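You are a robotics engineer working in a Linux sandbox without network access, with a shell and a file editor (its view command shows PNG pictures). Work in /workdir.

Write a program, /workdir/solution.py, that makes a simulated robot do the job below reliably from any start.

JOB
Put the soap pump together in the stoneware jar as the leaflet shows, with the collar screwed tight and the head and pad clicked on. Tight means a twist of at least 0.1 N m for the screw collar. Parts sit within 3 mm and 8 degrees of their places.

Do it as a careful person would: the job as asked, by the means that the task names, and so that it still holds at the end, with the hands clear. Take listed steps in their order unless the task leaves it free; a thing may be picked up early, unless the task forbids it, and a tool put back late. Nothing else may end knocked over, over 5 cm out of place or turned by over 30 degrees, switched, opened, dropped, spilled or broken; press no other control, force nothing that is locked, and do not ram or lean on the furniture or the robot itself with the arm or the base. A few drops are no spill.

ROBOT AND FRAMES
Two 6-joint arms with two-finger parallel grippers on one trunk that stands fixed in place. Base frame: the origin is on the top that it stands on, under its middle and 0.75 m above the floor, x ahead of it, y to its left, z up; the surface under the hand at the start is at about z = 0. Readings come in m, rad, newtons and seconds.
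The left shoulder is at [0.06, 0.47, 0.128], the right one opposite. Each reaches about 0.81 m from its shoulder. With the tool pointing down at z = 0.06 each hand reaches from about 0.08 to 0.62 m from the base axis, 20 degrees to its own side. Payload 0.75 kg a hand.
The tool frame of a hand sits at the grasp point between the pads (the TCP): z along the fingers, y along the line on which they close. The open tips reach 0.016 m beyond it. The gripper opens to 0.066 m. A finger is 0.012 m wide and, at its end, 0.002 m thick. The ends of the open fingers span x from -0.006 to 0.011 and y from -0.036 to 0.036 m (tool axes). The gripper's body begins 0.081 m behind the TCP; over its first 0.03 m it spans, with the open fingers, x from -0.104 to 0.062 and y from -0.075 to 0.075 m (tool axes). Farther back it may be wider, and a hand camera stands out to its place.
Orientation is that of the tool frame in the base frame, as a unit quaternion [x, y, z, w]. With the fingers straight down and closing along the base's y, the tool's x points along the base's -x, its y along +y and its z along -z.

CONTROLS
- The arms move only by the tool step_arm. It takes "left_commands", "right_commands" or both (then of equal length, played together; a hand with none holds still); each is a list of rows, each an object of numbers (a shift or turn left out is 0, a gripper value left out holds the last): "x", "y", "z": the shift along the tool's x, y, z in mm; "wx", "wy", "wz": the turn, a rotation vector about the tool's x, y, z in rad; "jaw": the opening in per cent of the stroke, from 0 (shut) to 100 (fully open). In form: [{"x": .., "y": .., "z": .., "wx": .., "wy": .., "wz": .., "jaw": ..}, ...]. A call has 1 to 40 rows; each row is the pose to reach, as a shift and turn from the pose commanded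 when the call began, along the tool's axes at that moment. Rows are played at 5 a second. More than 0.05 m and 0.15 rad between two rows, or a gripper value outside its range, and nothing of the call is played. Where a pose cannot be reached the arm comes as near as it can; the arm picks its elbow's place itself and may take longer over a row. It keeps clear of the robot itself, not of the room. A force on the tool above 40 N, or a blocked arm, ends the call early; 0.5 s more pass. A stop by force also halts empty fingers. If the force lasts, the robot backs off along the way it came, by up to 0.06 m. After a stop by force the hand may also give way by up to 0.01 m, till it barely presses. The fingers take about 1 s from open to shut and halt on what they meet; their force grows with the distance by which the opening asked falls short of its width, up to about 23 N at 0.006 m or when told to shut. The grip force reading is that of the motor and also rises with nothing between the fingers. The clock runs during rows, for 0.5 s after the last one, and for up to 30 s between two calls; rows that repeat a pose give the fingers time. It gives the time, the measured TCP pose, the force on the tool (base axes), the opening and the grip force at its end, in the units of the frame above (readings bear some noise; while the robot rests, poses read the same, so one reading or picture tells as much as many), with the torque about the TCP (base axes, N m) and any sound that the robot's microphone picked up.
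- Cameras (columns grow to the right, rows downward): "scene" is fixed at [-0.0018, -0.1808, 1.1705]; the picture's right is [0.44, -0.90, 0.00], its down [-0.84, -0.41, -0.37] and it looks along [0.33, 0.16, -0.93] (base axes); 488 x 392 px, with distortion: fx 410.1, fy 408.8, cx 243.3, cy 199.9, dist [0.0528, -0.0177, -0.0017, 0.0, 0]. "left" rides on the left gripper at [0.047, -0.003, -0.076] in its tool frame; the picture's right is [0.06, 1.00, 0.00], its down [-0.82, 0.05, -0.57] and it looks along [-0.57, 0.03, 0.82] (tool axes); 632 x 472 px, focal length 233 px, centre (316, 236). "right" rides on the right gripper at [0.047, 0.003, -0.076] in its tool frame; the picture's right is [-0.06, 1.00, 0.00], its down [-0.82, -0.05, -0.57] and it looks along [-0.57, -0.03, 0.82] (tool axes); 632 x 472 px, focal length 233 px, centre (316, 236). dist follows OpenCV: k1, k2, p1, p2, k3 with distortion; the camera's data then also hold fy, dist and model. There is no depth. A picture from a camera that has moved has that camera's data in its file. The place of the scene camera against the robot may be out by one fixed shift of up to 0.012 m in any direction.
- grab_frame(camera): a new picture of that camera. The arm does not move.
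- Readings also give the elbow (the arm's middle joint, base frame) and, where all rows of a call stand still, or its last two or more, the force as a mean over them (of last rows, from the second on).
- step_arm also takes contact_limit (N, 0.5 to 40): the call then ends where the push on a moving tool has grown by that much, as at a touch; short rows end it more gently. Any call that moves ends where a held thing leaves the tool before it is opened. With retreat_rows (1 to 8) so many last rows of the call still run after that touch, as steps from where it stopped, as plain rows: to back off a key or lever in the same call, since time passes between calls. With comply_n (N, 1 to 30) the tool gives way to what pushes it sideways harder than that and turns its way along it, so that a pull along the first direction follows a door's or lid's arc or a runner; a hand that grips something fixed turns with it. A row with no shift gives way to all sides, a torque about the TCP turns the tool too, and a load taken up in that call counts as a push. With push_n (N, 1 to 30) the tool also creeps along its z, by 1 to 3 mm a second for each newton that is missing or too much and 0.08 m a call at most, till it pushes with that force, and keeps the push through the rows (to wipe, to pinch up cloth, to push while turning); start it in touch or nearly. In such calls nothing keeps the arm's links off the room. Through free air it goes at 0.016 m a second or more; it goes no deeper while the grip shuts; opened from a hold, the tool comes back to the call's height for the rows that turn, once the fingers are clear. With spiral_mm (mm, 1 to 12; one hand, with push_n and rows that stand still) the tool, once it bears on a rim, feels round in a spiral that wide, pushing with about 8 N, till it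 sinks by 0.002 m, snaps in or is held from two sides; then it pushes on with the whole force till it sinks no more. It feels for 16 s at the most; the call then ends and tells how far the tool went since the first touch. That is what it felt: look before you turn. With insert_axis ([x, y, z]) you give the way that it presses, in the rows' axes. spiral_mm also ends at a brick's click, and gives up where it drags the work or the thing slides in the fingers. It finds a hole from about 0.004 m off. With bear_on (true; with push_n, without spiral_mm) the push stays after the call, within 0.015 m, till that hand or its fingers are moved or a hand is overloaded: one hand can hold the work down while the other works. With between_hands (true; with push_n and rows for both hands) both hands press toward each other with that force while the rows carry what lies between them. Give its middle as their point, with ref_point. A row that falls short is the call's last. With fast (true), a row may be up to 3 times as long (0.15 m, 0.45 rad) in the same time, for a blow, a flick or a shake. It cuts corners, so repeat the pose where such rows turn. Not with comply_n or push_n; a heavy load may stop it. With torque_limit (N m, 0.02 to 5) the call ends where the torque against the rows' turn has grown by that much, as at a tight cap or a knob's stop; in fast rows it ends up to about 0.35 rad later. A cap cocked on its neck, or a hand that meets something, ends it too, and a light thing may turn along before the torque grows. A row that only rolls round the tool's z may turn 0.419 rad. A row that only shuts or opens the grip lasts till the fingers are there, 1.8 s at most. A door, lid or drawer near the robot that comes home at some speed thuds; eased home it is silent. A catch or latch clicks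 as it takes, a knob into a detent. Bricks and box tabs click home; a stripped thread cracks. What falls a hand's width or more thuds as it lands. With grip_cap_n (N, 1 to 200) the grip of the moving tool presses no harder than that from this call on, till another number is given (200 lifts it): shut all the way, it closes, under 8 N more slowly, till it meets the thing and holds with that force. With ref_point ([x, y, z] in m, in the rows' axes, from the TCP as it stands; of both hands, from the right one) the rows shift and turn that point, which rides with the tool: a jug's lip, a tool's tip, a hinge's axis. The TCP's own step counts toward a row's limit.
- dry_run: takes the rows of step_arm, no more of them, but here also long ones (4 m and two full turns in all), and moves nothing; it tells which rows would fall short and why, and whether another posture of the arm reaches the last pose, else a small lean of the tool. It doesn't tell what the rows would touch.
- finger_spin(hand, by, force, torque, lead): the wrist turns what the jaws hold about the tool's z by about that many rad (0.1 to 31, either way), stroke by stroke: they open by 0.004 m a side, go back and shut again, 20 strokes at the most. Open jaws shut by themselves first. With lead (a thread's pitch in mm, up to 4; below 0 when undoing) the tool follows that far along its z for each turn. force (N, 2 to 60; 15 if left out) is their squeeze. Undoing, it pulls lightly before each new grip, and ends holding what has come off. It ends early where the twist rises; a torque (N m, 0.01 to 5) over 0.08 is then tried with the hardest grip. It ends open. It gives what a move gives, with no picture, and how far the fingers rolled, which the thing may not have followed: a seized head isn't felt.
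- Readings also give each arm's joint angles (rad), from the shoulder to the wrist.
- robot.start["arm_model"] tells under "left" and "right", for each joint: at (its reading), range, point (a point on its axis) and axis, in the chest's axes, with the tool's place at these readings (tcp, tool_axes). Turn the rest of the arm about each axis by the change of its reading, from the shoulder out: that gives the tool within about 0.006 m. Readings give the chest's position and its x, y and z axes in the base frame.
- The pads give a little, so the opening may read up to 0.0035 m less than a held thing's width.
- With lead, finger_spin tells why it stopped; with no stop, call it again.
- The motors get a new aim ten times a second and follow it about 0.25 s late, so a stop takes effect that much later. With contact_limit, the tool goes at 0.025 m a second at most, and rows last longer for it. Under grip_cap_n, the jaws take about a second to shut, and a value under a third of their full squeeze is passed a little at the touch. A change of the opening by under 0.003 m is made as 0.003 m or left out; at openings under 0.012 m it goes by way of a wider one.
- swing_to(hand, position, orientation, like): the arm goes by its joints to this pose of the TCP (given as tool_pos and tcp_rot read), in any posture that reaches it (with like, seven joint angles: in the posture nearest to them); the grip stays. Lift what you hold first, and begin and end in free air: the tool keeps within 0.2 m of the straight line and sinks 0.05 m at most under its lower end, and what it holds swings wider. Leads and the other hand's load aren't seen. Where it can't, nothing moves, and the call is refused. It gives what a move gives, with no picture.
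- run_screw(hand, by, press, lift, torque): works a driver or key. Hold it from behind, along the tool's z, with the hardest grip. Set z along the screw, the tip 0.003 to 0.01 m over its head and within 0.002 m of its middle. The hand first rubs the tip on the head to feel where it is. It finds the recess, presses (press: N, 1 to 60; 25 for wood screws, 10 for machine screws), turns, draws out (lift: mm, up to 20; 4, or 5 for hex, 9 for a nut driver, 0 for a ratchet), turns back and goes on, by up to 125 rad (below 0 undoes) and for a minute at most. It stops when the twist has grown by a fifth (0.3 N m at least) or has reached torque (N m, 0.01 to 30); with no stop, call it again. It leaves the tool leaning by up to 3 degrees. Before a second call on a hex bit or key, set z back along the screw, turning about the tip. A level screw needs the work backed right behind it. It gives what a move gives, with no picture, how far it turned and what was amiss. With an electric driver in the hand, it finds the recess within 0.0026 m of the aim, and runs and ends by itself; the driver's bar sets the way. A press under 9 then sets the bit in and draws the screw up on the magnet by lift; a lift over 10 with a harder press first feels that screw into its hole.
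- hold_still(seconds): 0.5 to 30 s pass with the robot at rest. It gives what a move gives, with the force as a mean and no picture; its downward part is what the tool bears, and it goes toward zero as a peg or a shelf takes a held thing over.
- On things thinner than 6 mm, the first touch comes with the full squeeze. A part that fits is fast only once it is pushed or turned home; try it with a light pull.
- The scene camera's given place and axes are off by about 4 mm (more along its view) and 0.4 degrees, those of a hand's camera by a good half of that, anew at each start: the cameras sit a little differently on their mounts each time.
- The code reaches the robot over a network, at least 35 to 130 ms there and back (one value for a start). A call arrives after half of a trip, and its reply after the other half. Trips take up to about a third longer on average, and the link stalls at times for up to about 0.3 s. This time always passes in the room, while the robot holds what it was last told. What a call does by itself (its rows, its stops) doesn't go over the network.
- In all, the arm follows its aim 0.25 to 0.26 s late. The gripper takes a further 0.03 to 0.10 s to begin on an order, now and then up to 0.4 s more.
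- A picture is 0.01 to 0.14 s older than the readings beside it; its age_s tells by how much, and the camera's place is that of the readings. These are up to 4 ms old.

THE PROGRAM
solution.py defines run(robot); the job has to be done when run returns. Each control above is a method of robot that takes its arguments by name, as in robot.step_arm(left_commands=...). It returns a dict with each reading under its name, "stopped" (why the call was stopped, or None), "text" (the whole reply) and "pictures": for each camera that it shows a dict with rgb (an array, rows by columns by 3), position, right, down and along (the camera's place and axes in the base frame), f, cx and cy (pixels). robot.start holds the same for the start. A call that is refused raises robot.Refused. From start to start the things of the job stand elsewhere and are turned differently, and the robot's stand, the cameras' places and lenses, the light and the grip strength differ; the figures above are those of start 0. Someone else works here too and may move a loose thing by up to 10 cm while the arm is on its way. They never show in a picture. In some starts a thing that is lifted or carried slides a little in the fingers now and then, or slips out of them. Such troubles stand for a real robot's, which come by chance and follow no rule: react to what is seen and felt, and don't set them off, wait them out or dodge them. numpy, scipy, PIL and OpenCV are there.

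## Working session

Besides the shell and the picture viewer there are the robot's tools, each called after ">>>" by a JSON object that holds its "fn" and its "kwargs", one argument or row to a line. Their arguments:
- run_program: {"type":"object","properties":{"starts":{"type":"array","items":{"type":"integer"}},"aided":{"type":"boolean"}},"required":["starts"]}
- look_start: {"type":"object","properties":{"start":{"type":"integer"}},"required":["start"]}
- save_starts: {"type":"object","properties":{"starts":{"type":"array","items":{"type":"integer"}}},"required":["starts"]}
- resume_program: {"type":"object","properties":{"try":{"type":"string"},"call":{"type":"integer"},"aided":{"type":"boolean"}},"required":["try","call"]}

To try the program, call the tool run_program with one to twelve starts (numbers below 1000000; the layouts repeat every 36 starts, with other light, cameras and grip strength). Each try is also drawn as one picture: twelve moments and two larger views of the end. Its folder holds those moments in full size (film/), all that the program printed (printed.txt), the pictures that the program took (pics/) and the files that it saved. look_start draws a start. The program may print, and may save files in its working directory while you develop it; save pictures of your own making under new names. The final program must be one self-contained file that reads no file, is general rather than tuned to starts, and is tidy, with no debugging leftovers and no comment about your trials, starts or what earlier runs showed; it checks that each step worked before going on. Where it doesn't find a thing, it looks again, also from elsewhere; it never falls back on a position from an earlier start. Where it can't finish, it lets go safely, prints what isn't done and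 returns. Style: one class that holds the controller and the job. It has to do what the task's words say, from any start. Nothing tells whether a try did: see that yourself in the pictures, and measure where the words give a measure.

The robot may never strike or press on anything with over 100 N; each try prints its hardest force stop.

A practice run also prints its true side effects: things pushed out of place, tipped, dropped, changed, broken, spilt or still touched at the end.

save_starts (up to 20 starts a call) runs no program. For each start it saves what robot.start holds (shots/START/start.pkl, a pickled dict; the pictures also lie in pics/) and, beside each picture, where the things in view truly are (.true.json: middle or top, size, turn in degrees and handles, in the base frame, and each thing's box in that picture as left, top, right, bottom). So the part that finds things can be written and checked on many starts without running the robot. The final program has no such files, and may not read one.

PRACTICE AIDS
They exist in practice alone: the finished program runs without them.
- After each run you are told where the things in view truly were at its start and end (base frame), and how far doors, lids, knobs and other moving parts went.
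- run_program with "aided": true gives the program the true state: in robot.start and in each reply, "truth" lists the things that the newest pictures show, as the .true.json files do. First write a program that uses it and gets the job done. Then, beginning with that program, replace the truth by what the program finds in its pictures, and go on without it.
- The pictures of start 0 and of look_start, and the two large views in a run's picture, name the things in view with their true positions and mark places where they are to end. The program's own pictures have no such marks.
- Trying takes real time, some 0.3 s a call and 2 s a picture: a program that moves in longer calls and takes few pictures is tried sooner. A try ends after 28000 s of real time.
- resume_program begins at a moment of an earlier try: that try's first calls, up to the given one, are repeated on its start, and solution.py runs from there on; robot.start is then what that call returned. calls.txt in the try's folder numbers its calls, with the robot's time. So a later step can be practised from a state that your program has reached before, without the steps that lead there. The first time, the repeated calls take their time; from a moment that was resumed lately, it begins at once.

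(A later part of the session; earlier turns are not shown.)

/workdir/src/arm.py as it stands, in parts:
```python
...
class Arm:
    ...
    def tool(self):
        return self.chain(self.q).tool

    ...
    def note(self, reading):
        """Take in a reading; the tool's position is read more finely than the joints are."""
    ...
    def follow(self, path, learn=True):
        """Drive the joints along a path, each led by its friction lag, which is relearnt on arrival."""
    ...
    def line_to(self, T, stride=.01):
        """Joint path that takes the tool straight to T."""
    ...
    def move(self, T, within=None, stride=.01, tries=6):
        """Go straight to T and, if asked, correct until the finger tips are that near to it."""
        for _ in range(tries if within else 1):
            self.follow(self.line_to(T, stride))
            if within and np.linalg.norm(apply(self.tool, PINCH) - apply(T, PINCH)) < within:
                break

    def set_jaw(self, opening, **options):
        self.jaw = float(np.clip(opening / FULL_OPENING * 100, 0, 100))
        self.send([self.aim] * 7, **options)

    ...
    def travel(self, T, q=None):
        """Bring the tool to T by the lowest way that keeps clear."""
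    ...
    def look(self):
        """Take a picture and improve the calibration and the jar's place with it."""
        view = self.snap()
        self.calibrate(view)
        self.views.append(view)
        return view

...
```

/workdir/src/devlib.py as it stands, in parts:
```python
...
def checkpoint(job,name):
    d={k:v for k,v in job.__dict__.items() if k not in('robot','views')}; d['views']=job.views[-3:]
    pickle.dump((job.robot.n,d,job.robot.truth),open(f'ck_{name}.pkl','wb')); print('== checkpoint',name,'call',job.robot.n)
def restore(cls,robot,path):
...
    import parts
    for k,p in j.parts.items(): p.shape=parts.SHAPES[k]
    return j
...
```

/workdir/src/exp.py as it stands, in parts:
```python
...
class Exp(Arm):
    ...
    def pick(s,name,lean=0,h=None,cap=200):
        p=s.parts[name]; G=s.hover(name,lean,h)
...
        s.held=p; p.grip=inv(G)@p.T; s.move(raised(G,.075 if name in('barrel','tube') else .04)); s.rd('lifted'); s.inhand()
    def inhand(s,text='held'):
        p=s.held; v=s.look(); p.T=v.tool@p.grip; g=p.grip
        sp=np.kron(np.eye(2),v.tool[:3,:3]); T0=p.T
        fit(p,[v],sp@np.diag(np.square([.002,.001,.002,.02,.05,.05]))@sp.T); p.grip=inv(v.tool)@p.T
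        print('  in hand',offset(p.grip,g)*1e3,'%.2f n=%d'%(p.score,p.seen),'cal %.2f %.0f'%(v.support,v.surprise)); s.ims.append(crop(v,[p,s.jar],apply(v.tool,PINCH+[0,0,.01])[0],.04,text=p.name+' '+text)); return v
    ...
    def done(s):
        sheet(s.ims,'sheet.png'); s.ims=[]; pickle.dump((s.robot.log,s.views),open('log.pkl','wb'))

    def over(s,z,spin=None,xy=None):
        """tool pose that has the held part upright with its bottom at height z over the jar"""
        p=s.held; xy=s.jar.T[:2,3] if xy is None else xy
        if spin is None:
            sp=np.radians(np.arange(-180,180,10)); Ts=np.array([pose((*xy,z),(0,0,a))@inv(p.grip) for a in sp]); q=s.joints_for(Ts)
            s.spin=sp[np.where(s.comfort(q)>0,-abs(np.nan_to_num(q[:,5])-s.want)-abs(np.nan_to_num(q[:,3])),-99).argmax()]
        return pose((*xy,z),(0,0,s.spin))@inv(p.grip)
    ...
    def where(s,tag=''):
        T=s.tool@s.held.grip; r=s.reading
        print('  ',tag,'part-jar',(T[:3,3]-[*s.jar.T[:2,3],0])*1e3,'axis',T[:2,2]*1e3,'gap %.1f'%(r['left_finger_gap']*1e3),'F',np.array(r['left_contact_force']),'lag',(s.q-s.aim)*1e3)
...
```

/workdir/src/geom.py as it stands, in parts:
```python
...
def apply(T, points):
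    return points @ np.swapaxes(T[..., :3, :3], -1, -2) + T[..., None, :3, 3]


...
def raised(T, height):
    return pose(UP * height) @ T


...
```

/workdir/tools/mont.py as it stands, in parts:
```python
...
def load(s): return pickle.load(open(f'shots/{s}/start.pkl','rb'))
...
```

```bash
cd /workdir; cat src/arm.py
```

```text
from parts import *
class Failure(Exception): pass
class Arm:
#--
    def __init__(self, robot):
        self.robot = robot
        model, chest = robot.start['arm_model']['left'], np.array(robot.start['chest position'])
        self.zero, self.limits = np.array(model['at'])[JOINTS], np.array(model['range'])[JOINTS]
        self.pivots, self.axes = np.array(model['point'])[JOINTS] + chest, unit(np.array(model['axis'])[JOINTS])
        self.twists = np.zeros((6, 4, 4))
        for twist, pivot, axis in zip(self.twists, self.pivots, self.axes):
            twist[:3, :3], twist[:3, 3] = np.cross(np.eye(3), axis), np.cross(pivot, axis)
        self.home = pose(model['tcp'] + chest, Rotation.from_matrix(np.transpose(model['tool_axes'])).as_rotvec())

        # Calibration: a small pose error for the stand and behind each joint, and the place of the jar.
        self.errors, self.link_errors = np.zeros((7, 6)), np.tile(np.eye(4), (7, 1, 1))
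        self.doubt = np.diag(np.r_[[.015, .015, .008, .01, .01, .03], ([.0005] * 3 + [.0015] * 3) * 6, .01, .01] ** 2)
        for i, (axis, sigma) in enumerate(zip(self.axes, (.02, .01, .01, .04, .04, .04))):
            self.doubt[6 * i + 9:6 * i + 12, 6 * i + 9:6 * i + 12] += np.outer(axis, axis) * sigma ** 2

        # Friction: how far each joint ends from its aim after moving backward (row 0) or forward (row 1).
        self.lag = np.array([[5.5, 27, 15, 2.5, 4, 5], [-5.5, 6, 4, -2.5, -3, -5]]) * 1e-3
        self.note(robot.start)
        self.aim, self.jaw, self.mount = self.q.copy(), 100., MOUNT
        self.held, self.parts, self.placed, self.views = None, {}, [], []

    # ------------------------------------------------------------ kinematics

    def chain(self, q, true=True):
        """Tool pose, link frames, joint pivots and joint axes; true adds the calibration."""
        angle = (q - self.zero)[..., None, None]
        joints = np.eye(4) + np.sin(angle) * self.twists + (1 - np.cos(angle)) * (self.twists @ self.twists)
        frames = [np.eye(4)]
        if true:
            frames, joints = [self.link_errors[0]], joints @ self.link_errors[1:]
        for i in range(6):
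            frames.append(frames[-1] @ joints[..., i, :, :])
        links = np.stack(frames[1:], -3)
        axes = (links[..., :3, :3] @ self.axes[:, :, None])[..., 0]
        pivots = (links[..., :3, :3] @ self.pivots[:, :, None])[..., 0] + links[..., :3, 3]
        jacobian = np.concatenate([np.cross(axes, (frames[-1] @ self.home)[..., None, :3, 3] - pivots), axes], -1)
        return Record(tool=frames[-1] @ self.home, frames=frames, pivots=pivots, jacobian=np.swapaxes(jacobian, -1, -2))

    def joints_for(self, T, q=None, true=True):
        """Joint angles for tool poses T, sought from q; NaN where there are none."""
        if q is None:
            away = T[..., :3, 3] - self.pivots[1]
            base = -np.arctan2(away[..., 1], away[..., 0])
            q = np.zeros(T.shape[:-2] + (6,)) + (0, .3, 1.4, 0, 1.4, 0)
            q[..., 0], q[..., 5] = base, (np.arctan2(-T[..., 0, 1], T[..., 1, 1]) + base + np.pi) % (2 * np.pi) - np.pi
        for _ in range(25):
            arm = self.chain(q, true)
            miss = offset(T, arm.tool)
            if np.abs(miss).max() < 1e-7:
                break
            across = np.swapaxes(arm.jacobian, -1, -2)
            step = np.linalg.solve(across @ arm.jacobian + 1e-6 * np.eye(6), across @ miss[..., None])[..., 0]
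            q = q + step * .4 / np.maximum(np.abs(step).max(-1, keepdims=True), .4)
        return np.where(np.abs(miss).max(-1, keepdims=True) < 1e-4, q, np.nan)

    def comfort(self, q):
        """Margin in rad to the joint limits, to a stretched arm or wrist, and of the elbow to the side."""
        elbow_room = (self.pivots[1, 1] + .035 - self.chain(np.nan_to_num(q)).pivots[..., 2, 1]) * 5
        margins = [(q - self.limits[:, 0]).min(-1) - .08, (self.limits[:, 1] - q).min(-1) - .08,
                   q[..., 2] - .42, q[..., 4] - .3, 1.7 - np.abs(q[..., 3]), elbow_room]
        return np.nan_to_num(np.min(margins, 0), nan=-1)

    @property
    def tool(self):
        return self.chain(self.q).tool

    # ------------------------------------------------------------ moving

    def note(self, reading):
        """Take in a reading; the tool's position is read more finely than the joints are."""
        self.reading, self.opening = reading, reading['left_finger_gap']
        q = np.array(reading['left_joint angles'])[JOINTS]
        arm = self.chain(q, true=False)
        read = pose(reading['left_tool_pos'], Rotation.from_quat(reading['left_tcp_rot']).as_rotvec())
        weight = np.repeat([15., 1.], 3)
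        self.q = q + np.linalg.lstsq(np.vstack([arm.jacobian * weight[:, None], np.eye(6)]),
                                     np.r_[offset(read, arm.tool) * weight, np.zeros(6)], rcond=None)[0]

    def send(self, aims, **options):
        """Play joint aims as rows; tells whether all of them were played."""
        for first in range(0, len(aims), 40):
            batch = np.array(aims[first:first + 40])
            steps = offset(inv(self.chain(self.aim, False).tool) @ self.chain(batch, False).tool, np.eye(4))
            rows = [dict(zip(('x', 'y', 'z', 'wx', 'wy', 'wz', 'jaw'), map(float, [*step[:3] / MM, *step[3:], self.jaw])))
                    for step in steps]
            self.note(self.robot.step_arm(left_commands=rows, **options))
            if self.reading['stopped'] or 'out of reach' in self.reading['text']:
                self.aim = self.q.copy()
                return False
            self.aim = batch[-1]
        return True

    def follow(self, path, learn=True):
        """Drive the joints along a path, each led by its friction lag, which is relearnt on arrival."""
        aims, aim, q, way = [], self.aim, self.q, np.full(6, -1)
        for goal in [self.q + np.clip(path[0] - self.q, -1e-3, 1e-3), *path]:
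            moves = np.abs(goal - q) > 7e-4
            way = np.where(moves, goal > q, way)
            aim, q = np.where(moves, goal - self.lag[way, range(6)], aim), np.where(moves, goal, q)
            aims.append(aim)
        if not self.send(self.spaced(aims) + aims[-1:]):
            raise Failure('the arm was stopped: %s' % self.reading['stopped'])
        if learn:
            for joint in np.flatnonzero(way >= 0):
                self.lag[way[joint], joint] += .4 * np.clip(self.q[joint] - q[joint], -.015, .015)

    def spaced(self, aims):
        """The aims with as many in between as the size of a row calls for."""
        out = [self.aim]
        for aim in aims:
            last = out[-1]
            count = int(max(np.abs(aim - last)[:3].sum() * .7 / .048, np.abs(aim - last).sum() / .145)) + 1
            out += [last + (aim - last) * (i + 1) / count for i in range(count)]
        return out[1:]

    def line_to(self, T, stride=.01):
        """Joint path that takes the tool straight to T."""
        start = self.tool
        step = offset(T, start)
        count = int(max(np.linalg.norm(step[:3]) / stride, np.linalg.norm(step[3:]) / .06)) + 1
        path = self.joints_for(np.array([nudged(start, step * (i + 1) / count) for i in range(count)]), np.tile(self.q, (count, 1)))
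        if self.comfort(path).min() < -.06:
            raise Failure('a pose is out of reach')
        return path

    def move(self, T, within=None, stride=.01, tries=6):
        """Go straight to T and, if asked, correct until the finger tips are that near to it."""
        for _ in range(tries if within else 1):
            self.follow(self.line_to(T, stride))
            if within and np.linalg.norm(apply(self.tool, PINCH) - apply(T, PINCH)) < within:
                break

    def set_jaw(self, opening, **options):
        self.jaw = float(np.clip(opening / FULL_OPENING * 100, 0, 100))
        self.send([self.aim] * 7, **options)

    def sync(self, T):
        """Swing to T by an absolute command, after which the commanded pose is known exactly."""
        q = self.joints_for(T)
        T = self.chain(q, False).tool
        self.note(self.robot.swing_to(hand='left', position=T[:3, 3].tolist(), like=np.insert(q, 2, 0).tolist(),
                                      orientation=Rotation.from_matrix(T[:3, :3]).as_quat().tolist()))
        self.aim = q

    # ------------------------------------------------------------ keeping clear

    def hand_points(self, opening):
        """Points on the fingers and on the gripper's body, in the tool frame."""
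        points = []
        for back in (0, 2, 5, 9, 14, 20, 28, 38, 50, 65, 80):
            for across in np.linspace(0, 1, 3 + back // 20):
                x, thick = -1.3 - .375 * back + across * (10.3 + .58 * back), 1.5 + back * (.1 + .33 * across ** .5)
                points += [(x, side * (opening / MM / 2 + y), 15.5 - back) for side in (1, -1) for y in (.1 * back, thick)]
        points += [(x, y, -81) for x in np.linspace(-104, 62, 13) for y in np.linspace(-75, 75, 11)]
        points += [(x, y, z) for x in (-104, -50, 0, 62) for y in np.linspace(-75, 75, 7) for z in (-110, -140)]
        return np.array(points) * MM

    def clearance(self, tools, opening, spare=None, load=None):
        """Least distance to all known things of the hand, and of its load, at each tool pose."""
        points = self.hand_points(opening)
        if load is not None:
            points = np.vstack([points, apply(load, outline(self.held.shape))])
        points = apply(tools, points)
        things = [self.board, self.jar] + [part for part in self.parts.values() if part not in (spare, self.held)]
        return np.minimum(gap_to(things, points), points[..., 2]).min(-1)

    def travel(self, T, q=None):
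        """Bring the tool to T by the lowest way that keeps clear."""
        q = self.joints_for(T) if q is None else q
        if self.comfort(q) < -.06:
            raise Failure('a pose is out of reach')
        start, load = self.tool, self.held.grip if self.held else None
        for height in (0, .06, .1, .14, .18, .22, .26):
            ends = []
            for end, seed in ((start, self.q), (T, q)):
                steps = self.joints_for(np.array([raised(end, h) for h in np.arange(0, max(height - end[2, 3], 0) + .001, .02)]), seed)
                ends.append([seed, *steps[1:][np.cumprod(self.comfort(steps[1:]) > -.06) > 0]])
            between = np.linspace(ends[0][-1], ends[1][-1], 25)
            room = self.clearance(self.chain(between).tool, self.opening, load=load)
            if room.min() > min(.025, .8 * room[0], .8 * room[-1]) and (room[5:-5] > .015).all():
                break
        count = int(np.abs(between[-1] - between[0]).sum() / .14) + 2
        self.follow([*ends[0][1:], *np.linspace(between[0], between[-1], count)[1:], *ends[1][-2::-1]])

    # ------------------------------------------------------------ looking

    def snap(self):
        """A view from the hand camera, with the joint angles that go with its given pose."""
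        view = make_view(self.robot.grab_frame(camera='left')['pictures']['left'])
        self.q = view.q = self.joints_for(view.T @ inv(self.given_mount), self.q, true=False)
        view.opening = self.opening
        return view

    def set_camera(self, view, T):
        view.T, view.tool = T, T @ inv(self.mount)
        view.hand = [Record(shape=finger_shape(view.opening, 1), T=view.tool)]

    def look(self):
        """Take a picture and improve the calibration and the jar's place with it."""
        view = self.snap()
        self.calibrate(view)
        self.views.append(view)
        return view

    def find_mount(self, view):
        """The camera's true pose on the gripper, from the edges of the fingers in its picture."""
        view.T, tries = MOUNT, []
        for depth in (-.006, 0, .006):
            for side in (-.003, 0, .003):
                fingers = Record(shape=finger_shape(view.opening), T=pose(MOUNT[:3, 2] * depth + (0, side, 0)))
                tries.append(fit(fingers, [view], [.005] * 3 + [.004] * 3, reaches=(25, 12, 6, 3)))
        return inv(max(tries, key=lambda fingers: fingers.score).T) @ MOUNT

    def calibrate(self, view):
        """Kalman update from the edges of the board and the jar; leaves the best camera pose in the view."""
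        arm = self.chain(view.q)
        camera, jar = arm.tool @ self.mount, self.jar.T
        effect = np.zeros((8, 44))
        effect[6:, 42:] = np.eye(2)
        for i, (frame, pivot) in enumerate(zip(arm.frames, [self.pivots[0], *arm.pivots])):
            effect[:3, 6 * i:6 * i + 3] = effect[3:6, 6 * i + 3:6 * i + 6] = frame[:3, :3]
            effect[:3, 6 * i + 3:6 * i + 6] = np.cross(frame[:3, :3].T, camera[:3, 3] - pivot).T
        doubt = effect @ self.doubt @ effect.T + np.diag(np.r_[[.0002] * 3, [.001] * 3, 0, 0] ** 2)
        prior, wobble = inv(doubt), np.sqrt(np.diag(doubt)[3:5].max())
        turns = np.arange(-.12, .121, .03) if wobble > .02 else [0]
        reaches = (10, 5, 3) if wobble > .003 else (5, 3)
        tries = [self.match_landmarks(view, camera, jar, prior, (a, b), reaches) for a in turns for b in turns]
        score, shift, information = max(tries, key=lambda result: result[0])
        self.jar.T = jar
        view.support, view.surprise = score, shift @ prior @ shift
        if score < .25 or view.surprise > 60:
            return self.set_camera(view, camera)
        gain = self.doubt @ effect.T @ prior
        self.doubt = self.doubt - gain @ (doubt - inv(prior + information / 4)) @ gain.T
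        self.doubt = (self.doubt + self.doubt.T) / 2
        self.errors += (gain @ shift)[:42].reshape(7, 6)
        self.link_errors = np.array([pose(pivot + error[:3], error[3:]) @ pose(-pivot)
                                     for error, pivot in zip(self.errors, [self.pivots[0], *self.pivots])])
        self.jar.T = pose((*shift[6:], 0)) @ jar
        self.set_camera(view, nudged(camera, shift[:6]))

    def match_landmarks(self, view, camera, jar, prior, first_turn, reaches):
        """Shift of the camera and the jar that best explains the view; also its score and information."""
        self.set_camera(view, nudged(camera, np.r_[0, 0, 0, first_turn, 0]))
        self.jar.T = jar
        for reach in reaches:
            blockers = [self.board, self.jar, *view.hand, *(part for part in self.parts.values() if part is not self.held)]
            if self.held:
                blockers.append(Record(shape=self.held.shape, T=view.tool @ self.held.grip))
            rows = []
            for mark in (self.board, self.jar):
                edges = visible_edges(view, mark, [thing for thing in blockers if thing is not mark])
                slopes = np.c_[-edges.pull, np.cross(view.T[:3, 3] - edges.points, edges.pull), edges.pull[:, :2] * (mark is self.jar)]
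                rows.append((slopes, *edge_peaks(view, edges, reach)))
            back = np.r_[offset(camera, view.T), (jar - self.jar.T)[:2, 3]]
            step, information, support = solve_edges(*map(np.concatenate, zip(*rows)), prior * 4, back, reach / 2)
            self.set_camera(view, nudged(view.T, step[:6]))
            self.jar.T = pose((*step[6:], 0)) @ self.jar.T
        return support.sum() / (len(support) + 30), np.r_[offset(view.T, camera), (self.jar.T - jar)[:2, 3]], information
```

```bash
cd /workdir; cat src/devlib.py src/exp.py; cat solution.py
```

```text
import pickle,time,os,sys
from geom import *
np.set_printoptions(precision=1,suppress=True,linewidth=200)
NAMES=dict(seal='neck seal',barrel='pump barrel',tube='dip tube',ball='valve ball',spring='pump spring',piston='piston',guide='guide ring',collar='screw collar',sleeve='lock sleeve',head='spout head',pad='thumb pad')
class Rec:
    """robot wrapper which counts and logs calls"""
    def __init__(s,robot,n=0): s.r=robot; s.start=robot.start; s.Refused=robot.Refused; s.n=n; s.log=[]; s.truth={}; s.tt(robot.start)
    def tt(s,r):
        for t in r.get('truth') or []: s.truth[t['name']]=t
    def __getattr__(s,k):
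        def f(**a):
            s.n+=1; r=getattr(s.r,k)(**a); s.tt(r); s.log.append((s.n,k,a,{x:y for x,y in r.items() if x not in('pictures','truth')}))
            L=[l for l in r['text'].split('\n') if not l.startswith(('time','left_','right_','chest','left joints','right joints','stops so far'))]
            if k!='grab_frame' and (L or r.get('stopped')): print('   [%d %s]'%(s.n,k),r.get('stopped'),L)
            return r
        return f
def checkpoint(job,name):
    d={k:v for k,v in job.__dict__.items() if k not in('robot','views')}; d['views']=job.views[-3:]
    pickle.dump((job.robot.n,d,job.robot.truth),open(f'ck_{name}.pkl','wb')); print('== checkpoint',name,'call',job.robot.n)
def restore(cls,robot,path):
    n,d,t=pickle.load(open(path,'rb')); j=object.__new__(cls); j.__dict__.update(d); j.robot=Rec(robot,n); j.robot.truth.update(t); j.ims=[]
    import parts
    for k,p in j.parts.items(): p.shape=parts.SHAPES[k]
    return j
def crop(v,things,c,half,size=450,text=''):
    u=project(v,np.array(c)); h=half/np.linalg.norm(c-v.T[:3,3])*v.f; s=size/(2*h)
    M=np.array([[s,0,size/2-s*u[0]],[0,s,size/2-s*u[1]]]); im=cv2.warpAffine(v.rgb,M,(size,size),flags=cv2.INTER_CUBIC)
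    im=np.clip((im/255.)**.65*255*1.1,0,255).astype(np.uint8)
    for t in things:
        for p in visible_edges(v,t,[o for o in things if o is not t]+v.hand).pixels: cv2.circle(im,tuple(np.round(M@[*p,1]).astype(int)),1,(255,0,255),-1)
    cv2.putText(im,text,(4,16),0,.55,(255,255,0),1); return im
def sheet(ims,path,cols=4):
    ims=list(ims)
    if not ims: return
    while len(ims)%cols: ims.append(ims[0]*0)
    cv2.imwrite(path,np.vstack([np.hstack(ims[i:i+cols]) for i in range(0,len(ims),cols)])[...,::-1])
from arm import *
from devlib import *
GRIP=dict(seal=(10.5,6),barrel=(60,36.4),tube=(64,19),ball=(8,14),spring=(21,19),piston=(52,11),guide=(14.5,19.6),collar=(17,44.6),sleeve=(8,22),head=(15,24),pad=(6,30))
def grasp(name,spin,lean=0,h=None):
    return pose((0,0,(GRIP[name][0] if h is None else h)*MM),(0,0,spin))@TOOL_DOWN@pose(turn=(0,lean,0))@pose(-PINCH+[0,.0152*(name=='seal'),0])
class Exp(Arm):
    def begin(s):
        r=s.robot; s.ims=[]; T=r.truth
        b=np.r_[np.array(T['neck seal']['centre'][:2])+[.095,-.155],0]
        s.board=Record(shape=BOARD,T=pose(b)); s.jar=Record(shape=JAR,T=pose(b+[.02,0,.007]))
        v=make_view(r.start['pictures']['left']); s.given_mount=inv(s.chain(s.q,False).tool)@v.T; v.opening=s.opening; v.q=s.q
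        s.mount=s.find_mount(v); s.calibrate(v); s.views.append(v)
        for n,t in NAMES.items():
            if t in T and n not in('head',):
                c=T[t]; s.parts[n]=Record(name=n,shape=SHAPES[n],T=pose([*c['centre'][:2],c['centre'][2]-c['size'][2]/2]))
                if n=='sleeve':
                    a=np.radians(c['yaw'])-np.pi/2; s.parts[n].T=s.parts[n].T@pose(turn=(0,0,a))@pose((-.0055,0,0))
        s.sync(pose(b+[-.03,.06,.25],(0,0,-.7))@TOOL_DOWN); 
        for o in (.033,0.0):
            s.set_jaw(o); v=s.snap(); print('mount',offset(s.find_mount(v),MOUNT)*1e3,s.opening)
        print('mount0',offset(s.mount,MOUNT)*1e3); s.set_jaw(.066)
        for d,yaw,tl in (((.02,-.1,.2),-1.6,(0,0)),((-.05,0,.16),0,(.3,0)),((.05,.1,.2),-2.4,(0,-.3)),((-.06,.13,.18),.6,(-.3,-.2))):
            s.travel(pose(b+d,(*tl,0))@pose(turn=(0,0,yaw))@TOOL_DOWN); v=s.look(); print('cal %.2f %.0f'%(v.support,v.surprise))
        for p in s.parts.values():
            T0=p.T; fit(p,s.views,[.002,.002,.0005,.01,.01,.1],[s.jar,s.board]); print(p.name,offset(p.T,T0)*1e3,'%.2f'%p.score)
    def choose(s,name,lean=0,h=None):
        p=s.parts[name]; spins=np.arange(0,360,10)*np.pi/180
        if name=='sleeve': spins=np.array([0,np.pi])
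        Ts=np.array([p.T@grasp(name,a,lean,h) for a in spins]); q=s.joints_for(Ts); c=s.comfort(q); room=s.clearance(Ts,GRIP[name][1]*MM+.014,spare=p)
        val=np.where(c>0,np.minimum(room,.004)*1000-abs(np.nan_to_num(q[:,5]))*.3,-99); i=val.argmax(); print('choose',name,np.degrees(spins[i]),c[i],room[i]); return spins[i]
    def hover(s,name,lean=0,h=None):
        p=s.parts[name]; a=s.choose(name,lean,h); G=lambda: p.T@grasp(name,a,lean,h)
        s.jaw=min(100,(GRIP[name][1]+(9 if name=='seal' else 14))/.66); s.travel(raised(G(),.03)); v=s.look(); T0=p.T
        fit(p,s.views[-3:],[.002,.002,.0005,.01,.01,.1],[s.jar,s.board]); print(name,'refit',offset(p.T,T0)*1e3,'%.2f cal %.2f %.0f'%(p.score,v.support,v.surprise))
        s.ims.append(crop(v,[p],apply(p.T,UP*GRIP[name][0]*MM)[0],.04,text=name+' hover')); return G()
    def rd(s,tag=''):
        r=s.reading; print('  ',tag,'gap %.1f grip %.1f'%(r['left_finger_gap']*1e3,r['left_grasp_force']),'F',np.array(r['left_contact_force']),'tip',apply(s.tool,PINCH)[0]*1e3)
    def pick(s,name,lean=0,h=None,cap=200):
        p=s.parts[name]; G=s.hover(name,lean,h)
        s.move(raised(G,.012)); s.move(G,within=.0012); print('  at grasp',offset(s.tool,G)*1e3); s.set_jaw(0,grip_cap_n=cap); s.rd("shut")
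        s.held=p; p.grip=inv(G)@p.T; s.move(raised(G,.075 if name in('barrel','tube') else .04)); s.rd('lifted'); s.inhand()
    def inhand(s,text='held'):
        p=s.held; v=s.look(); p.T=v.tool@p.grip; g=p.grip
        sp=np.kron(np.eye(2),v.tool[:3,:3]); T0=p.T
        fit(p,[v],sp@np.diag(np.square([.002,.001,.002,.02,.05,.05]))@sp.T); p.grip=inv(v.tool)@p.T
        print('  in hand',offset(p.grip,g)*1e3,'%.2f n=%d'%(p.score,p.seen),'cal %.2f %.0f'%(v.support,v.surprise)); s.ims.append(crop(v,[p,s.jar],apply(v.tool,PINCH+[0,0,.01])[0],.04,text=p.name+' '+text)); return v
    def right(s,p,z,up=UP):
        z=unit(np.array(z,float)); y=unit(np.cross(z,up)); R=np.c_[np.cross(y,z),y,z]
        s.robot.swing_to(hand='right',position=list(map(float,p)),orientation=Rotation.from_matrix(R).as_quat().tolist())
    def rpic(s,c,half,text=''):
        v=make_view(s.robot.grab_frame(camera='right')['pictures']['right']); s.ims.append(crop(v,[],c,half,text=text)); return v
    def done(s):
        sheet(s.ims,'sheet.png'); s.ims=[]; pickle.dump((s.robot.log,s.views),open('log.pkl','wb'))

    def over(s,z,spin=None,xy=None):
        """tool pose that has the held part upright with its bottom at height z over the jar"""
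        p=s.held; xy=s.jar.T[:2,3] if xy is None else xy
        if spin is None:
            sp=np.radians(np.arange(-180,180,10)); Ts=np.array([pose((*xy,z),(0,0,a))@inv(p.grip) for a in sp]); q=s.joints_for(Ts)
            s.spin=sp[np.where(s.comfort(q)>0,-abs(np.nan_to_num(q[:,5])-s.want)-abs(np.nan_to_num(q[:,3])),-99).argmax()]
        return pose((*xy,z),(0,0,s.spin))@inv(p.grip)
    want=0
    def where(s,tag=''):
        T=s.tool@s.held.grip; r=s.reading
        print('  ',tag,'part-jar',(T[:3,3]-[*s.jar.T[:2,3],0])*1e3,'axis',T[:2,2]*1e3,'gap %.1f'%(r['left_finger_gap']*1e3),'F',np.array(r['left_contact_force']),'lag',(s.q-s.aim)*1e3)
    def side(s,z,text,half=.04): s.rpic(np.r_[s.jar.T[:2,3],z]+s.roff,half,text)
    roff=np.zeros(3)
    def park(s): s.right((.25,-.25,.22),(.3,.93,-.3))
    def watch(s):
        d=unit(np.r_[s.jar.T[:2,3]-[.06,-.47],0]); s.right(np.r_[s.jar.T[:2,3],.135]-d*.085,d+[0,0,-.3])
    def show(s):
        n=s.held.name; s.right((.27,-.09,.15),(.3,.93,-.05)); s.travel(pose((.28,-.025,.225),(0,0,-1.2))@pose(turn=(0,-.6,0))@TOOL_DOWN)
        s.rpic(apply(s.tool@s.held.grip,UP*(.025 if n=='piston' else .008))[0],.045,n); s.travel(pose((.28,.15,.22),(0,0,-1.2))@TOOL_DOWN)
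    def put(s,entry,stops,watch=True):
        p=s.held; s.travel(s.over(entry+.012)); s.inhand('over'); s.move(s.over(entry+.003,1),within=.0005); s.where('aligned')
        if watch: s.watch(); s.side(entry,p.name+' aligned')
        for z in stops:
            s.follow(s.line_to(s.over(z,1),.003),learn=False); s.where('to %.0f'%(z*1e3))
        s.inhand('down')
        if watch: s.side(entry,p.name+' down')
        p.T=s.tool@p.grip; s.set_jaw(s.opening+(.006 if p.name=='seal' else .012)); s.held=None; s.move(raised(s.tool,.03))
        if watch: s.side(entry,p.name+' let go'); s.park()
    def check(s,n,z):
        p=s.parts[n]; v=s.look(); p.T=pose((*s.jar.T[:2,3],z)); fit(p,[v],[.001,.001,.004,.05,.05,.1],[s.jar]); print('  placed',n,(p.T[:3,3]-[*s.jar.T[:2,3],0])*1e3,p.T[:2,2]*1e3,'%.2f'%p.score,s.robot.truth[NAMES[n]])
        s.ims.append(crop(v,[p,s.jar],np.r_[s.jar.T[:2,3],.13],.035,text=n+' placed'))
import sys; sys.path.insert(0,'/workdir/src')
from exp import *
TIP=np.array([.0038,0,.0155])
def run(robot):
    s=restore(Exp,robot,'/workdir/runs/015_start0/ck_piston.pkl')
    try:
        s.set_jaw(.004); R=s.tool.copy(); xy=s.jar.T[:2,3]
        def at(z):
            T=R.copy(); T[:3,3]+=np.r_[xy,z]-apply(R,TIP)[0]; return T
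        def rep(t): print(t,(apply(s.tool,TIP)[0]-[*xy,0])*1e3,'F',np.array(s.reading['left_contact_force']),'lag',(s.q-s.aim)*1e3)
        s.move(at(.188),within=.0007); s.watch(); s.side(.145,'before',.05)
        for z in np.arange(.184,.160,-.002):
            s.follow(s.line_to(at(z),.003),learn=False); rep('%.0f'%(z*1e3))
            if s.reading['left_contact_force'][2]>26: break
        s.side(.145,'pressed',.05); print(s.robot.truth['piston'])
        s.move(at(.188),within=.001); rep('up'); s.side(.145,'after',.05); print(s.robot.truth['piston'],s.robot.truth['pump barrel'])
        s.note(s.robot.step_arm(left_commands=[{}]*10,push_n=15)); rep('push_n'); print(s.reading['text'][:200])
        s.note(s.robot.step_arm(left_commands=[{}]*3)); rep('still')
        s.note(s.robot.step_arm(left_commands=[{'z':-10}]*3)); rep('back 10')
    finally: s.done()
```

View /workdir/start0/pics/000_scene.png

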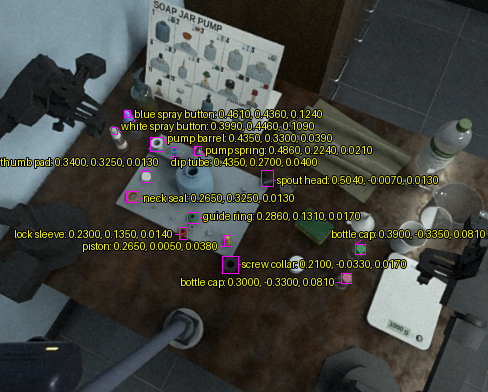

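```bash
cd /workdir; ls view tools shots/0 shots/0/pics runs/015_start0 runs/016_start0; cat shots/0/pics/*scene*.true.json | python3 -c "
import json,sys
d=json.load(sys.stdin)
for t in (d if isinstance(d,list) else d.get('things',d)): print(t)
"; cat runs/015_start0/printed.txt | tail -60
```

```text
runs/015_start0:
calls.txt
ck_guide.pkl
ck_piston.pkl
film
film.png
log.pkl
pics
printed.txt
sheet.png
solution.py

runs/016_start0:
calls.txt
film
film.png
log.pkl
pics
printed.txt
sheet.png
solution.py

shots/0:
pics
start.pkl

shots/0/pics:
000_left.json
000_left.png
000_left.true.json
000_right.json
000_right.png
000_right.true.json
000_scene.json
000_scene.png
000_scene.true.json

tools:
__pycache__
an1.py
an2.py
an3.py
an4.py
an5.py
an6.py
an7.py
ba.py
ba2.py
dev.py
kin.py
mont.py
tab.py
tri.py
vis.py

view:
a.png
b.png
sets.pkl
sets2.pkl
{'name': 'neck seal', 'centre': [0.265, 0.325, 0.013], 'size': [0.037, 0.037, 0.012], 'yaw': -90.0, 'tilt': 0, 'foot_top_z': [0.007, 0.019], 'box': [126, 191, 139, 202]}
{'name': 'pump barrel', 'centre': [0.435, 0.33, 0.039], 'size': [0.036, 0.036, 0.064], 'yaw': -90.0, 'tilt': 0, 'foot_top_z': [0.007, 0.071], 'box': [150, 137, 163, 151]}
{'name': 'dip tube', 'centre': [0.435, 0.27, 0.04], 'size': [0.019, 0.019, 0.066], 'yaw': -90.0, 'tilt': 0, 'foot_top_z': [0.007, 0.073], 'box': [171, 147, 177, 156]}
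{'name': 'valve ball', 'centre': [0.305, 0.206, 0.014], 'size': [0.014, 0.014, 0.014], 'yaw': 45.0, 'tilt': 0, 'foot_top_z': [0.007, 0.021]}
{'name': 'pump spring', 'centre': [0.486, 0.224, 0.021], 'size': [0.019, 0.019, 0.028], 'yaw': 169.0, 'tilt': 0, 'foot_top_z': [0.007, 0.035], 'box': [194, 146, 201, 155]}
{'name': 'piston', 'centre': [0.265, 0.005, 0.038], 'size': [0.02, 0.02, 0.062], 'yaw': -90.0, 'tilt': 0, 'foot_top_z': [0.007, 0.069], 'box': [224, 235, 231, 246]}
{'name': 'guide ring', 'centre': [0.286, 0.131, 0.017], 'size': [0.032, 0.032, 0.019], 'yaw': -117.0, 'tilt': 0, 'foot_top_z': [0.007, 0.026], 'box': [187, 212, 199, 223]}
{'name': 'lock sleeve', 'centre': [0.23, 0.135, 0.014], 'size': [0.022, 0.033, 0.014], 'yaw': -88.0, 'tilt': 0, 'foot_top_z': [0.007, 0.021], 'box': [179, 227, 187, 239]}
{'name': 'screw collar', 'centre': [0.21, -0.033, 0.017], 'size': [0.045, 0.045, 0.027], 'yaw': -24.0, 'tilt': 10, 'foot_top_z': [-0.001, 0.036], 'box': [222, 256, 238, 273]}
{'name': 'spout head', 'centre': [0.504, -0.007, 0.013], 'size': [0.024, 0.062, 0.033], 'yaw': 45.0, 'tilt': 90, 'foot_top_z': [-0.008, 0.034], 'box': [261, 170, 273, 186]}
{'name': 'thumb pad', 'centre': [0.34, 0.325, 0.013], 'size': [0.03, 0.03, 0.011], 'yaw': -90.0, 'tilt': 0, 'foot_top_z': [0.007, 0.018], 'box': [141, 171, 151, 182]}
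{'name': 'bottle cap', 'centre': [0.3, -0.33, 0.081], 'size': [0.024, 0.024, 0.016], 'yaw': -85.0, 'tilt': 0, 'foot_top_z': [0.073, 0.089], 'box': [341, 273, 351, 283]}
{'name': 'white spray button', 'centre': [0.399, 0.446, 0.109], 'handles': [[0.399, 0.446, 0.114]], 'moves': 'slides', 'axis': [0.0, 0.0, -1.0], 'now': -0.0, 'shut_open': [0.0, 0.005], 'box': [111, 127, 117, 134]}
{'name': 'spray hood', 'centre': [0.399, 0.446, 0.106], 'size': [0.021, 0.021, 0.024], 'yaw': -25.0, 'tilt': 0, 'foot_top_z': [0.094, 0.118]}
{'name': 'bottle cap', 'centre': [0.39, -0.335, 0.081], 'size': [0.024, 0.024, 0.016], 'yaw': -95.0, 'tilt': 0, 'foot_top_z': [0.073, 0.089], 'box': [355, 244, 365, 254]}
{'name': 'blue spray button', 'centre': [0.461, 0.436, 0.124], 'handles': [[0.461, 0.436, 0.129]], 'moves': 'slides', 'axis': [0.0, 0.0, -1.0], 'now': -0.0, 'shut_open': [0.0, 0.005], 'box': [124, 110, 130, 117]}
   lifted gap 10.6 grip 22.9 F [-0.6 -0.1 -2.7] tip [265.    5.3 100.3]
  in hand [ -0.9   0.   -2.8  -4.3 -31.3  -0.7] 0.63 n=107 cal 0.55 1
  in hand [ 0.   0.1  0.4 -0.4  1.5 -0.1] 0.64 n=107 cal 0.66 0
   aligned part-jar [  0.1  -0.1 137. ] axis [-1.9 -0.8] gap 10.6 F [ 1.7 -1.6 -1.2] lag [-4.3 25.2  6.6 -0.2  1.4 -3.5]
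   to 131 part-jar [ -0.2  -0.4 132.9] axis [-3.1  7.9] gap 10.6 F [ 5.7 -5.2  2.5] lag [ 5.3 18.3  2.6  2.1  0.5 -1.8]
   to 125 part-jar [ -0.1  -0.2 128.4] axis [-4.4  6.9] gap 10.6 F [ 1.  -1.1  8.5] lag [-5.6 -4.3 -1.4  3.4  4.8  7.9]
   to 119 part-jar [  0.3  -0.7 124.2] axis [-6.3  9.1] gap 10.6 F [ 1.9 -1.7 11. ] lag [-5.7 -5.3 -6.2  3.8  7.7  7.5]
  in hand [  0.    0.4  -1.8  -8.1 -14.8  -2.1] 0.61 n=108 cal 0.64 2
  placed piston [ -0.1   0.2 125.8] [-5.7 -6.2] 0.70 {'name': 'piston', 'centre': [0.381, 0.168, 0.153], 'size': [0.02, 0.02, 0.062], 'yaw': -60.0, 'tilt': 1, 'foot_top_z': [0.122, 0.184]}
== checkpoint piston call 185
choose guide 300.0 0.7347125525869762 0.003951558314614495
guide refit [ -0.3   0.1  -0.1 -10.3   0.8   5.5] 0.59 cal 0.59 4
  at grasp [ 0.4 -0.2  1.5 -0.8 -2.8 -2.8]
   shut gap 19.1 grip 23.7 F [-3.   1.3  9.1] tip [286.3 130.8  23.2]
   lifted gap 19.1 grip 22.8 F [-0.3  0.7 -2.5] tip [285.1 132.7  62.4]
  in hand [  0.2  -0.1   1.8  -0.1 -44.3   0. ] 0.62 n=156 cal 0.57 1
  in hand [-0.  -0.  -0.   6.1  0.5  1.7] 0.60 n=156 cal 0.66 0
   aligned part-jar [ -0.2  -0.  181.7] axis [-0.  -2.9] gap 19.1 F [ 2.1 -1.4 -1.9] lag [ 5.5 24.3 11.   0.5  3.4  7.5]
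   to 175 part-jar [  0.2  -0.1 174.4] axis [0.7 0.9] gap 19.1 F [ 4.7 -6.3  1.5] lag [ 3.6 24.3  0.3  3.1  0.8  4.7]
   to 165 part-jar [  0.    0.3 165.6] axis [-3.3 -2.9] gap 19.1 F [ 5.5 -4.4  1.8] lag [-5.  22.4 -1.4  0.6  3.7 -2.4]
   to 150 part-jar [ -0.2   0.  147.8] axis [ 0.6 -4.2] gap 19.1 F [ 0.8 -1.8  1.5] lag [ 6.4 -1.5  2.7 -1.3 -0.1 -2. ]
   to 140 part-jar [  0.4  -0.6 139.3] axis [0.2 0. ] gap 19.1 F [-0.2 -0.3  2.5] lag [ 4.5  1.1 -2.7  1.5  1.8 -1.4]
   to 134 part-jar [  0.4  -0.2 133.8] axis [0.2 1.7] gap 19.1 F [ 5.7 -5.3  0.9] lag [ 3.3 24.5 -1.5  2.7  1.6 -1.1]
   to 130 part-jar [  0.3  -0.5 131.7] axis [-4.6  0.5] gap 19.1 F [-0.3  1.5  6.8] lag [-5.  -6.3 -3.9  2.5  3.8  5.5]
  in hand [-0.1  0.1  0.5 -8.   3.9 -2. ] 0.50 n=156 cal 0.60 0
  placed guide [ -0.4  -0.3 132.5] [ -3.4 -12.3] 0.59 {'name': 'guide ring', 'centre': [0.38, 0.169, 0.141], 'size': [0.032, 0.032, 0.019], 'yaw': -96.0, 'tilt': 3, 'foot_top_z': [0.13, 0.151]}
== checkpoint guide call 224
[[ 1.  -0.  -0.1  0.2]
 [-0.   1.  -0.1 -0. ]
 [ 0.1  0.1  1.   0. ]
 [ 0.   0.   0.   1. ]] 0.603663700881418
choose collar 280.0 0.3645151428255982 0.011960311542203238
collar refit [  0.8  -0.    0.6   4.2 -11.8 -69.6] 0.57 cal 0.60 5
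  at grasp [ 0.6 -0.4  0.6 -2.4  0.1  0.4]
   shut gap 43.9 grip 23.4 F [ 0.8 -1.   4.2] tip [209.  -32.3  20.4]
   lifted gap 43.9 grip 22.9 F [ 1.2 -1.3 -4. ] tip [208.4 -33.3  57.6]
  in hand [ -0.3  -0.5  -2.1  19.5 -41.4   4.3] 0.53 n=254 cal 0.62 4
Traceback (most recent call last):
  File "solution.py", line 12, in run
    s.pick('collar'); s.show(); checkpoint(s,'collar_held')
                      ~~~~~~^^
  File "/workdir/src/exp.py", line 72, in show
    n=s.held.name; s.right((.27,-.09,.15),(.3,.93,-.05)); s.travel(pose((.28,-.025,.225),(0,0,-1.2))@pose(turn=(0,-.6,0))@TOOL_DOWN)
                   ~~~~~~~^^^^^^^^^^^^^^^^^^^^^^^^^^^^^^
  File "/workdir/src/exp.py", line 49, in right
    s.robot.swing_to(hand='right',position=list(map(float,p)),orientation=Rotation.from_matrix(R).as_quat().tolist())
    ~~~~~~~~~~~~~~~~^^^^^^^^^^^^^^^^^^^^^^^^^^^^^^^^^^^^^^^^^^^^^^^^^^^^^^^^^^^^^^^^^^^^^^^^^^^^^^^^^^^^^^^^^^^^^^^^^
  File "/workdir/src/devlib.py", line 12, in f
    s.n+=1; r=getattr(s.r,k)(**a); s.tt(r); s.log.append((s.n,k,a,{x:y for x,y in r.items() if x not in('pictures','truth')}))
              ~~~~~~~~~~~~~~^^^^^
Refused: it found no way there; nothing moved
```

```bash
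cd /workdir; cat > solution.py <<'E'
import sys; sys.path.insert(0,'/workdir/src')
import exp
from exp import *
TIP=np.array([.0038,0,.0155])
def run(robot):
    s=restore(Exp,robot,'/workdir/runs/015_start0/ck_guide.pkl')
    try:
        s.move(raised(s.tool,.03)); s.set_jaw(.004); R=s.tool.copy(); xy=s.jar.T[:2,3]
        def at(z):
            T=R.copy(); T[:3,3]+=np.r_[xy,z]-apply(R,TIP)[0]; return T
        def rep(t): print(t,(apply(s.tool,TIP)[0]-[*xy,0])*1e3,'F',np.array(s.reading['left_contact_force']))
        s.move(at(.188),within=.0007)
        s.follow(s.line_to(at(.167),.003),learn=False); rep('pressed')
        s.move(at(.2)); s.look(); print(s.robot.truth['piston'],s.robot.truth['guide ring'])
        exp.PINCH=np.array([0,0,.0125]); exp.GRIP['collar']=(18,44.6)
        s.pick('collar'); checkpoint(s,'collar_held')
        s.travel(s.over(.19)); s.inhand('over'); s.move(s.over(.15,1),within=.001); s.inhand('over'); s.move(s.over(.138,1),within=.0005); s.where('aligned')
        for z in np.arange(.134,.112,-.003):
            s.follow(s.line_to(s.over(z,1),.003),learn=False); s.where('to %.0f'%(z*1e3))
            if s.reading['left_contact_force'][2]>8: break
        s.inhand('down'); print(s.robot.truth['screw collar'],s.robot.truth.keys()); checkpoint(s,'collar_on')
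        for k in range(3):
            r=s.robot.finger_spin(hand='left',by=6.3,force=15,torque=.15,lead=3); s.note(r); print(r['text']); s.where('spun'); s.inhand('spun'); print(s.robot.truth['screw collar'],[v for k,v in s.robot.truth.items() if 'jar' in k])
            if r['stopped']: break
    finally: s.done()
E
```

```text
(no output)
```

>>> {"fn": "resume_program", "kwargs": {
  "try": "015_start0",
  "call": 224,
  "aided": true
}}

```text
start 0: the program ran to its end; ended at 617 s after 39 calls; force stops 0; side effects: none; picture: runs/017_start0/film.png
truly, at the start (base frame, m): neck seal middle [0.265, 0.325, 0.013], turned -90.0 degrees; pump barrel middle [0.435, 0.33, 0.039], turned -90.0 degrees; dip tube middle [0.435, 0.27, 0.04], turned -90.0 degrees; valve ball middle [0.305, 0.206, 0.014], turned 45.0 degrees; pump spring middle [0.486, 0.224, 0.021], turned 169.0 degrees; piston middle [0.265, 0.005, 0.038], turned -90.0 degrees; guide ring middle [0.286, 0.131, 0.017], turned -117.0 degrees; lock sleeve middle [0.23, 0.135, 0.014], turned -88.0 degrees; screw collar middle [0.21, -0.033, 0.017], turned -24.0 degrees; spout head middle [0.504, -0.007, 0.013], turned 45.0 degrees; thumb pad middle [0.34, 0.325, 0.013], turned -90.0 degrees; bottle cap middle [0.3, -0.33, 0.081], turned -85.0 degrees; white spray button middle [0.399, 0.446, 0.109], slid to -0.0 (shut 0.0, open 0.005); spray hood middle [0.399, 0.446, 0.106], turned -25.0 degrees; bottle cap middle [0.39, -0.335, 0.081], turned -95.0 degrees; blue spray button middle [0.461, 0.436, 0.124], slid to -0.0 (shut 0.0, open 0.005)
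truly, at the end (base frame, m): valve ball middle [0.306, 0.203, 0.014], turned 41.0 degrees; piston middle [0.382, 0.166, 0.148], turned -62.0 degrees; guide ring middle [0.381, 0.167, 0.138], turned -105.0 degrees; lock sleeve middle [0.23, 0.134, 0.014], turned -88.0 degrees; screw collar middle [0.381, 0.167, 0.126], turned -170.0 degrees; spout head middle [0.504, -0.008, 0.013], turned 45.0 degrees; thumb pad middle [0.34, 0.325, 0.013], turned -90.0 degrees; stoneware jar middle [0.381, 0.167, 0.066], turned -92.0 degrees; parts board middle [0.36, 0.17, 0.022], turned -90.0 degrees; bottle cap middle [0.3, -0.33, 0.081], turned -85.0 degrees; jar lid middle [0.29, -0.2, 0.029], turned 0.0 degrees; medium travel bottle middle [0.3, -0.33, 0.043], turned -85.0 degrees; travel jar middle [0.29, -0.2, 0.016], turned 0.0 degrees; bottle cap middle [0.39, -0.335, 0.081], turned -95.0 degrees; medium travel bottle middle [0.39, -0.335, 0.043], turned -95.0 degrees; sponge middle [0.42, -0.2, 0.016]
truly, parts that move: white spray button slides from 0 (shut) to 5 (open) mm: -0 at the start, -0 to -0 on the way, -0 at the end; blue spray button slides from 0 (shut) to 5 (open) mm: -0 at the start, -0 to -0 on the way, -0 at the end
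okes: 4
   spun part-jar [  0.5  -9.9 101.3] axis [149.6 156.7] gap 66.0 F [ 0.9 -0.1  0.5] lag [   10.1    28.2    -6.6   -18.3    -3.3 -3047.6]
  in hand [  -4.7   -1.4    6.2  -28.8 -111.6  -13.6] 0.23 n=219 cal 0.43 1
{'name': 'screw collar', 'centre': [0.382, 0.167, 0.126], 'size': [0.045, 0.045, 0.027], 'yaw': -157.0, 'tilt': 0, 'foot_top_z': [0.113, 0.14]} [{'name': 'stoneware jar', 'centre': [0.382, 0.167, 0.066], 'size': [0.104, 0.104, 0.118], 'yaw': -91.0, 'tilt': 0, 'foot_top_z': [0.007, 0.125]}, {'name': 'jar lid', 'centre': [0.29, -0.2, 0.029], 'size': [0.045, 0.044, 0.012], 'yaw': 0.0, 'tilt': 0, 'foot_top_z': [0.023, 0.035]}, {'name': 'travel jar', 'centre': [0.29, -0.2, 0.016], 'size': [0.043, 0.043, 0.032], 'yaw': 0.0, 'tilt': 0, 'foot_top_z': [0.0, 0.032]}]
   [262 finger_spin] None ['fingers rolled: 0.017', 'strokes: 2']
time: 616.5
left_tool_pos: [0.3805, 0.1643, 0.1296]
left_tcp_rot: [0.955, -0.291, -0.025, 0.057]
left_contact_force: [-2.3, 2.9, -0.5]
left_mean force: [-1.85, 2.44, 0.07]
left_ft_torque: [-0.03, -0.02, -0.02]
left_finger_gap: 0.0653
left_grasp_force: 0.0
left_joint angles: [0.705, 0.318, 0.0, 1.478, 0.127, 1.349, -3.058]
left_elbow: [0.1739, 0.373, 0.3942]
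right_tool_pos: [0.2489, -0.2511, 0.2148]
right_tcp_rot: [0.652, 0.474, 0.477, -0.349]
right_contact_force: [-0.1, -0.2, 0.1]
right_mean force: [0.01, 0.0, 0.0]
right_ft_torque: [0.03, 0.0, 0.0]
right_finger_gap: 0.066
right_grasp_force: 0.1
right_joint angles: [0.281, -0.656, 0.0, 2.665, 1.511, 0.915, 1.25]
right_elbow: [-0.0712, -0.508, 0.4021]
chest position: [0.0, -0.0, 0.1279]
chest axes: [[1.0, 0.0, 0.0], [0.0, 1.0, 0.0], [0.0, 0.0, 1.0]]
stops so far: 1, the hardest at 47 N
fingers rolled: 0.017
strokes: 2
   spun part-jar [-3.9 -6.7 89.7] axis [255.8  66.1] gap 65.3 F [-2.3  2.9 -0.5] lag [   30.4    51.9   -27.3   -54.6    19.3 -3074.4]
  in hand [ -3.3  -1.6   2.6  34.  -21.5  41.7] 0.26 n=211 cal 0.40 2
{'name': 'screw collar', 'centre': [0.381, 0.167, 0.126], 'size': [0.045, 0.045, 0.027], 'yaw': -170.0, 'tilt': 0, 'foot_top_z': [0.113, 0.14]} [{'name': 'stoneware jar', 'centre': [0.381, 0.167, 0.066], 'size': [0.104, 0.104, 0.118], 'yaw': -92.0, 'tilt': 0, 'foot_top_z': [0.007, 0.125]}, {'name': 'jar lid', 'centre': [0.29, -0.2, 0.029], 'size': [0.045, 0.044, 0.012], 'yaw': 0.0, 'tilt': 0, 'foot_top_z': [0.023, 0.035]}, {'name': 'travel jar', 'centre': [0.29, -0.2, 0.016], 'size': [0.043, 0.043, 0.032], 'yaw': 0.0, 'tilt': 0, 'foot_top_z': [0.0, 0.032]}]
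```

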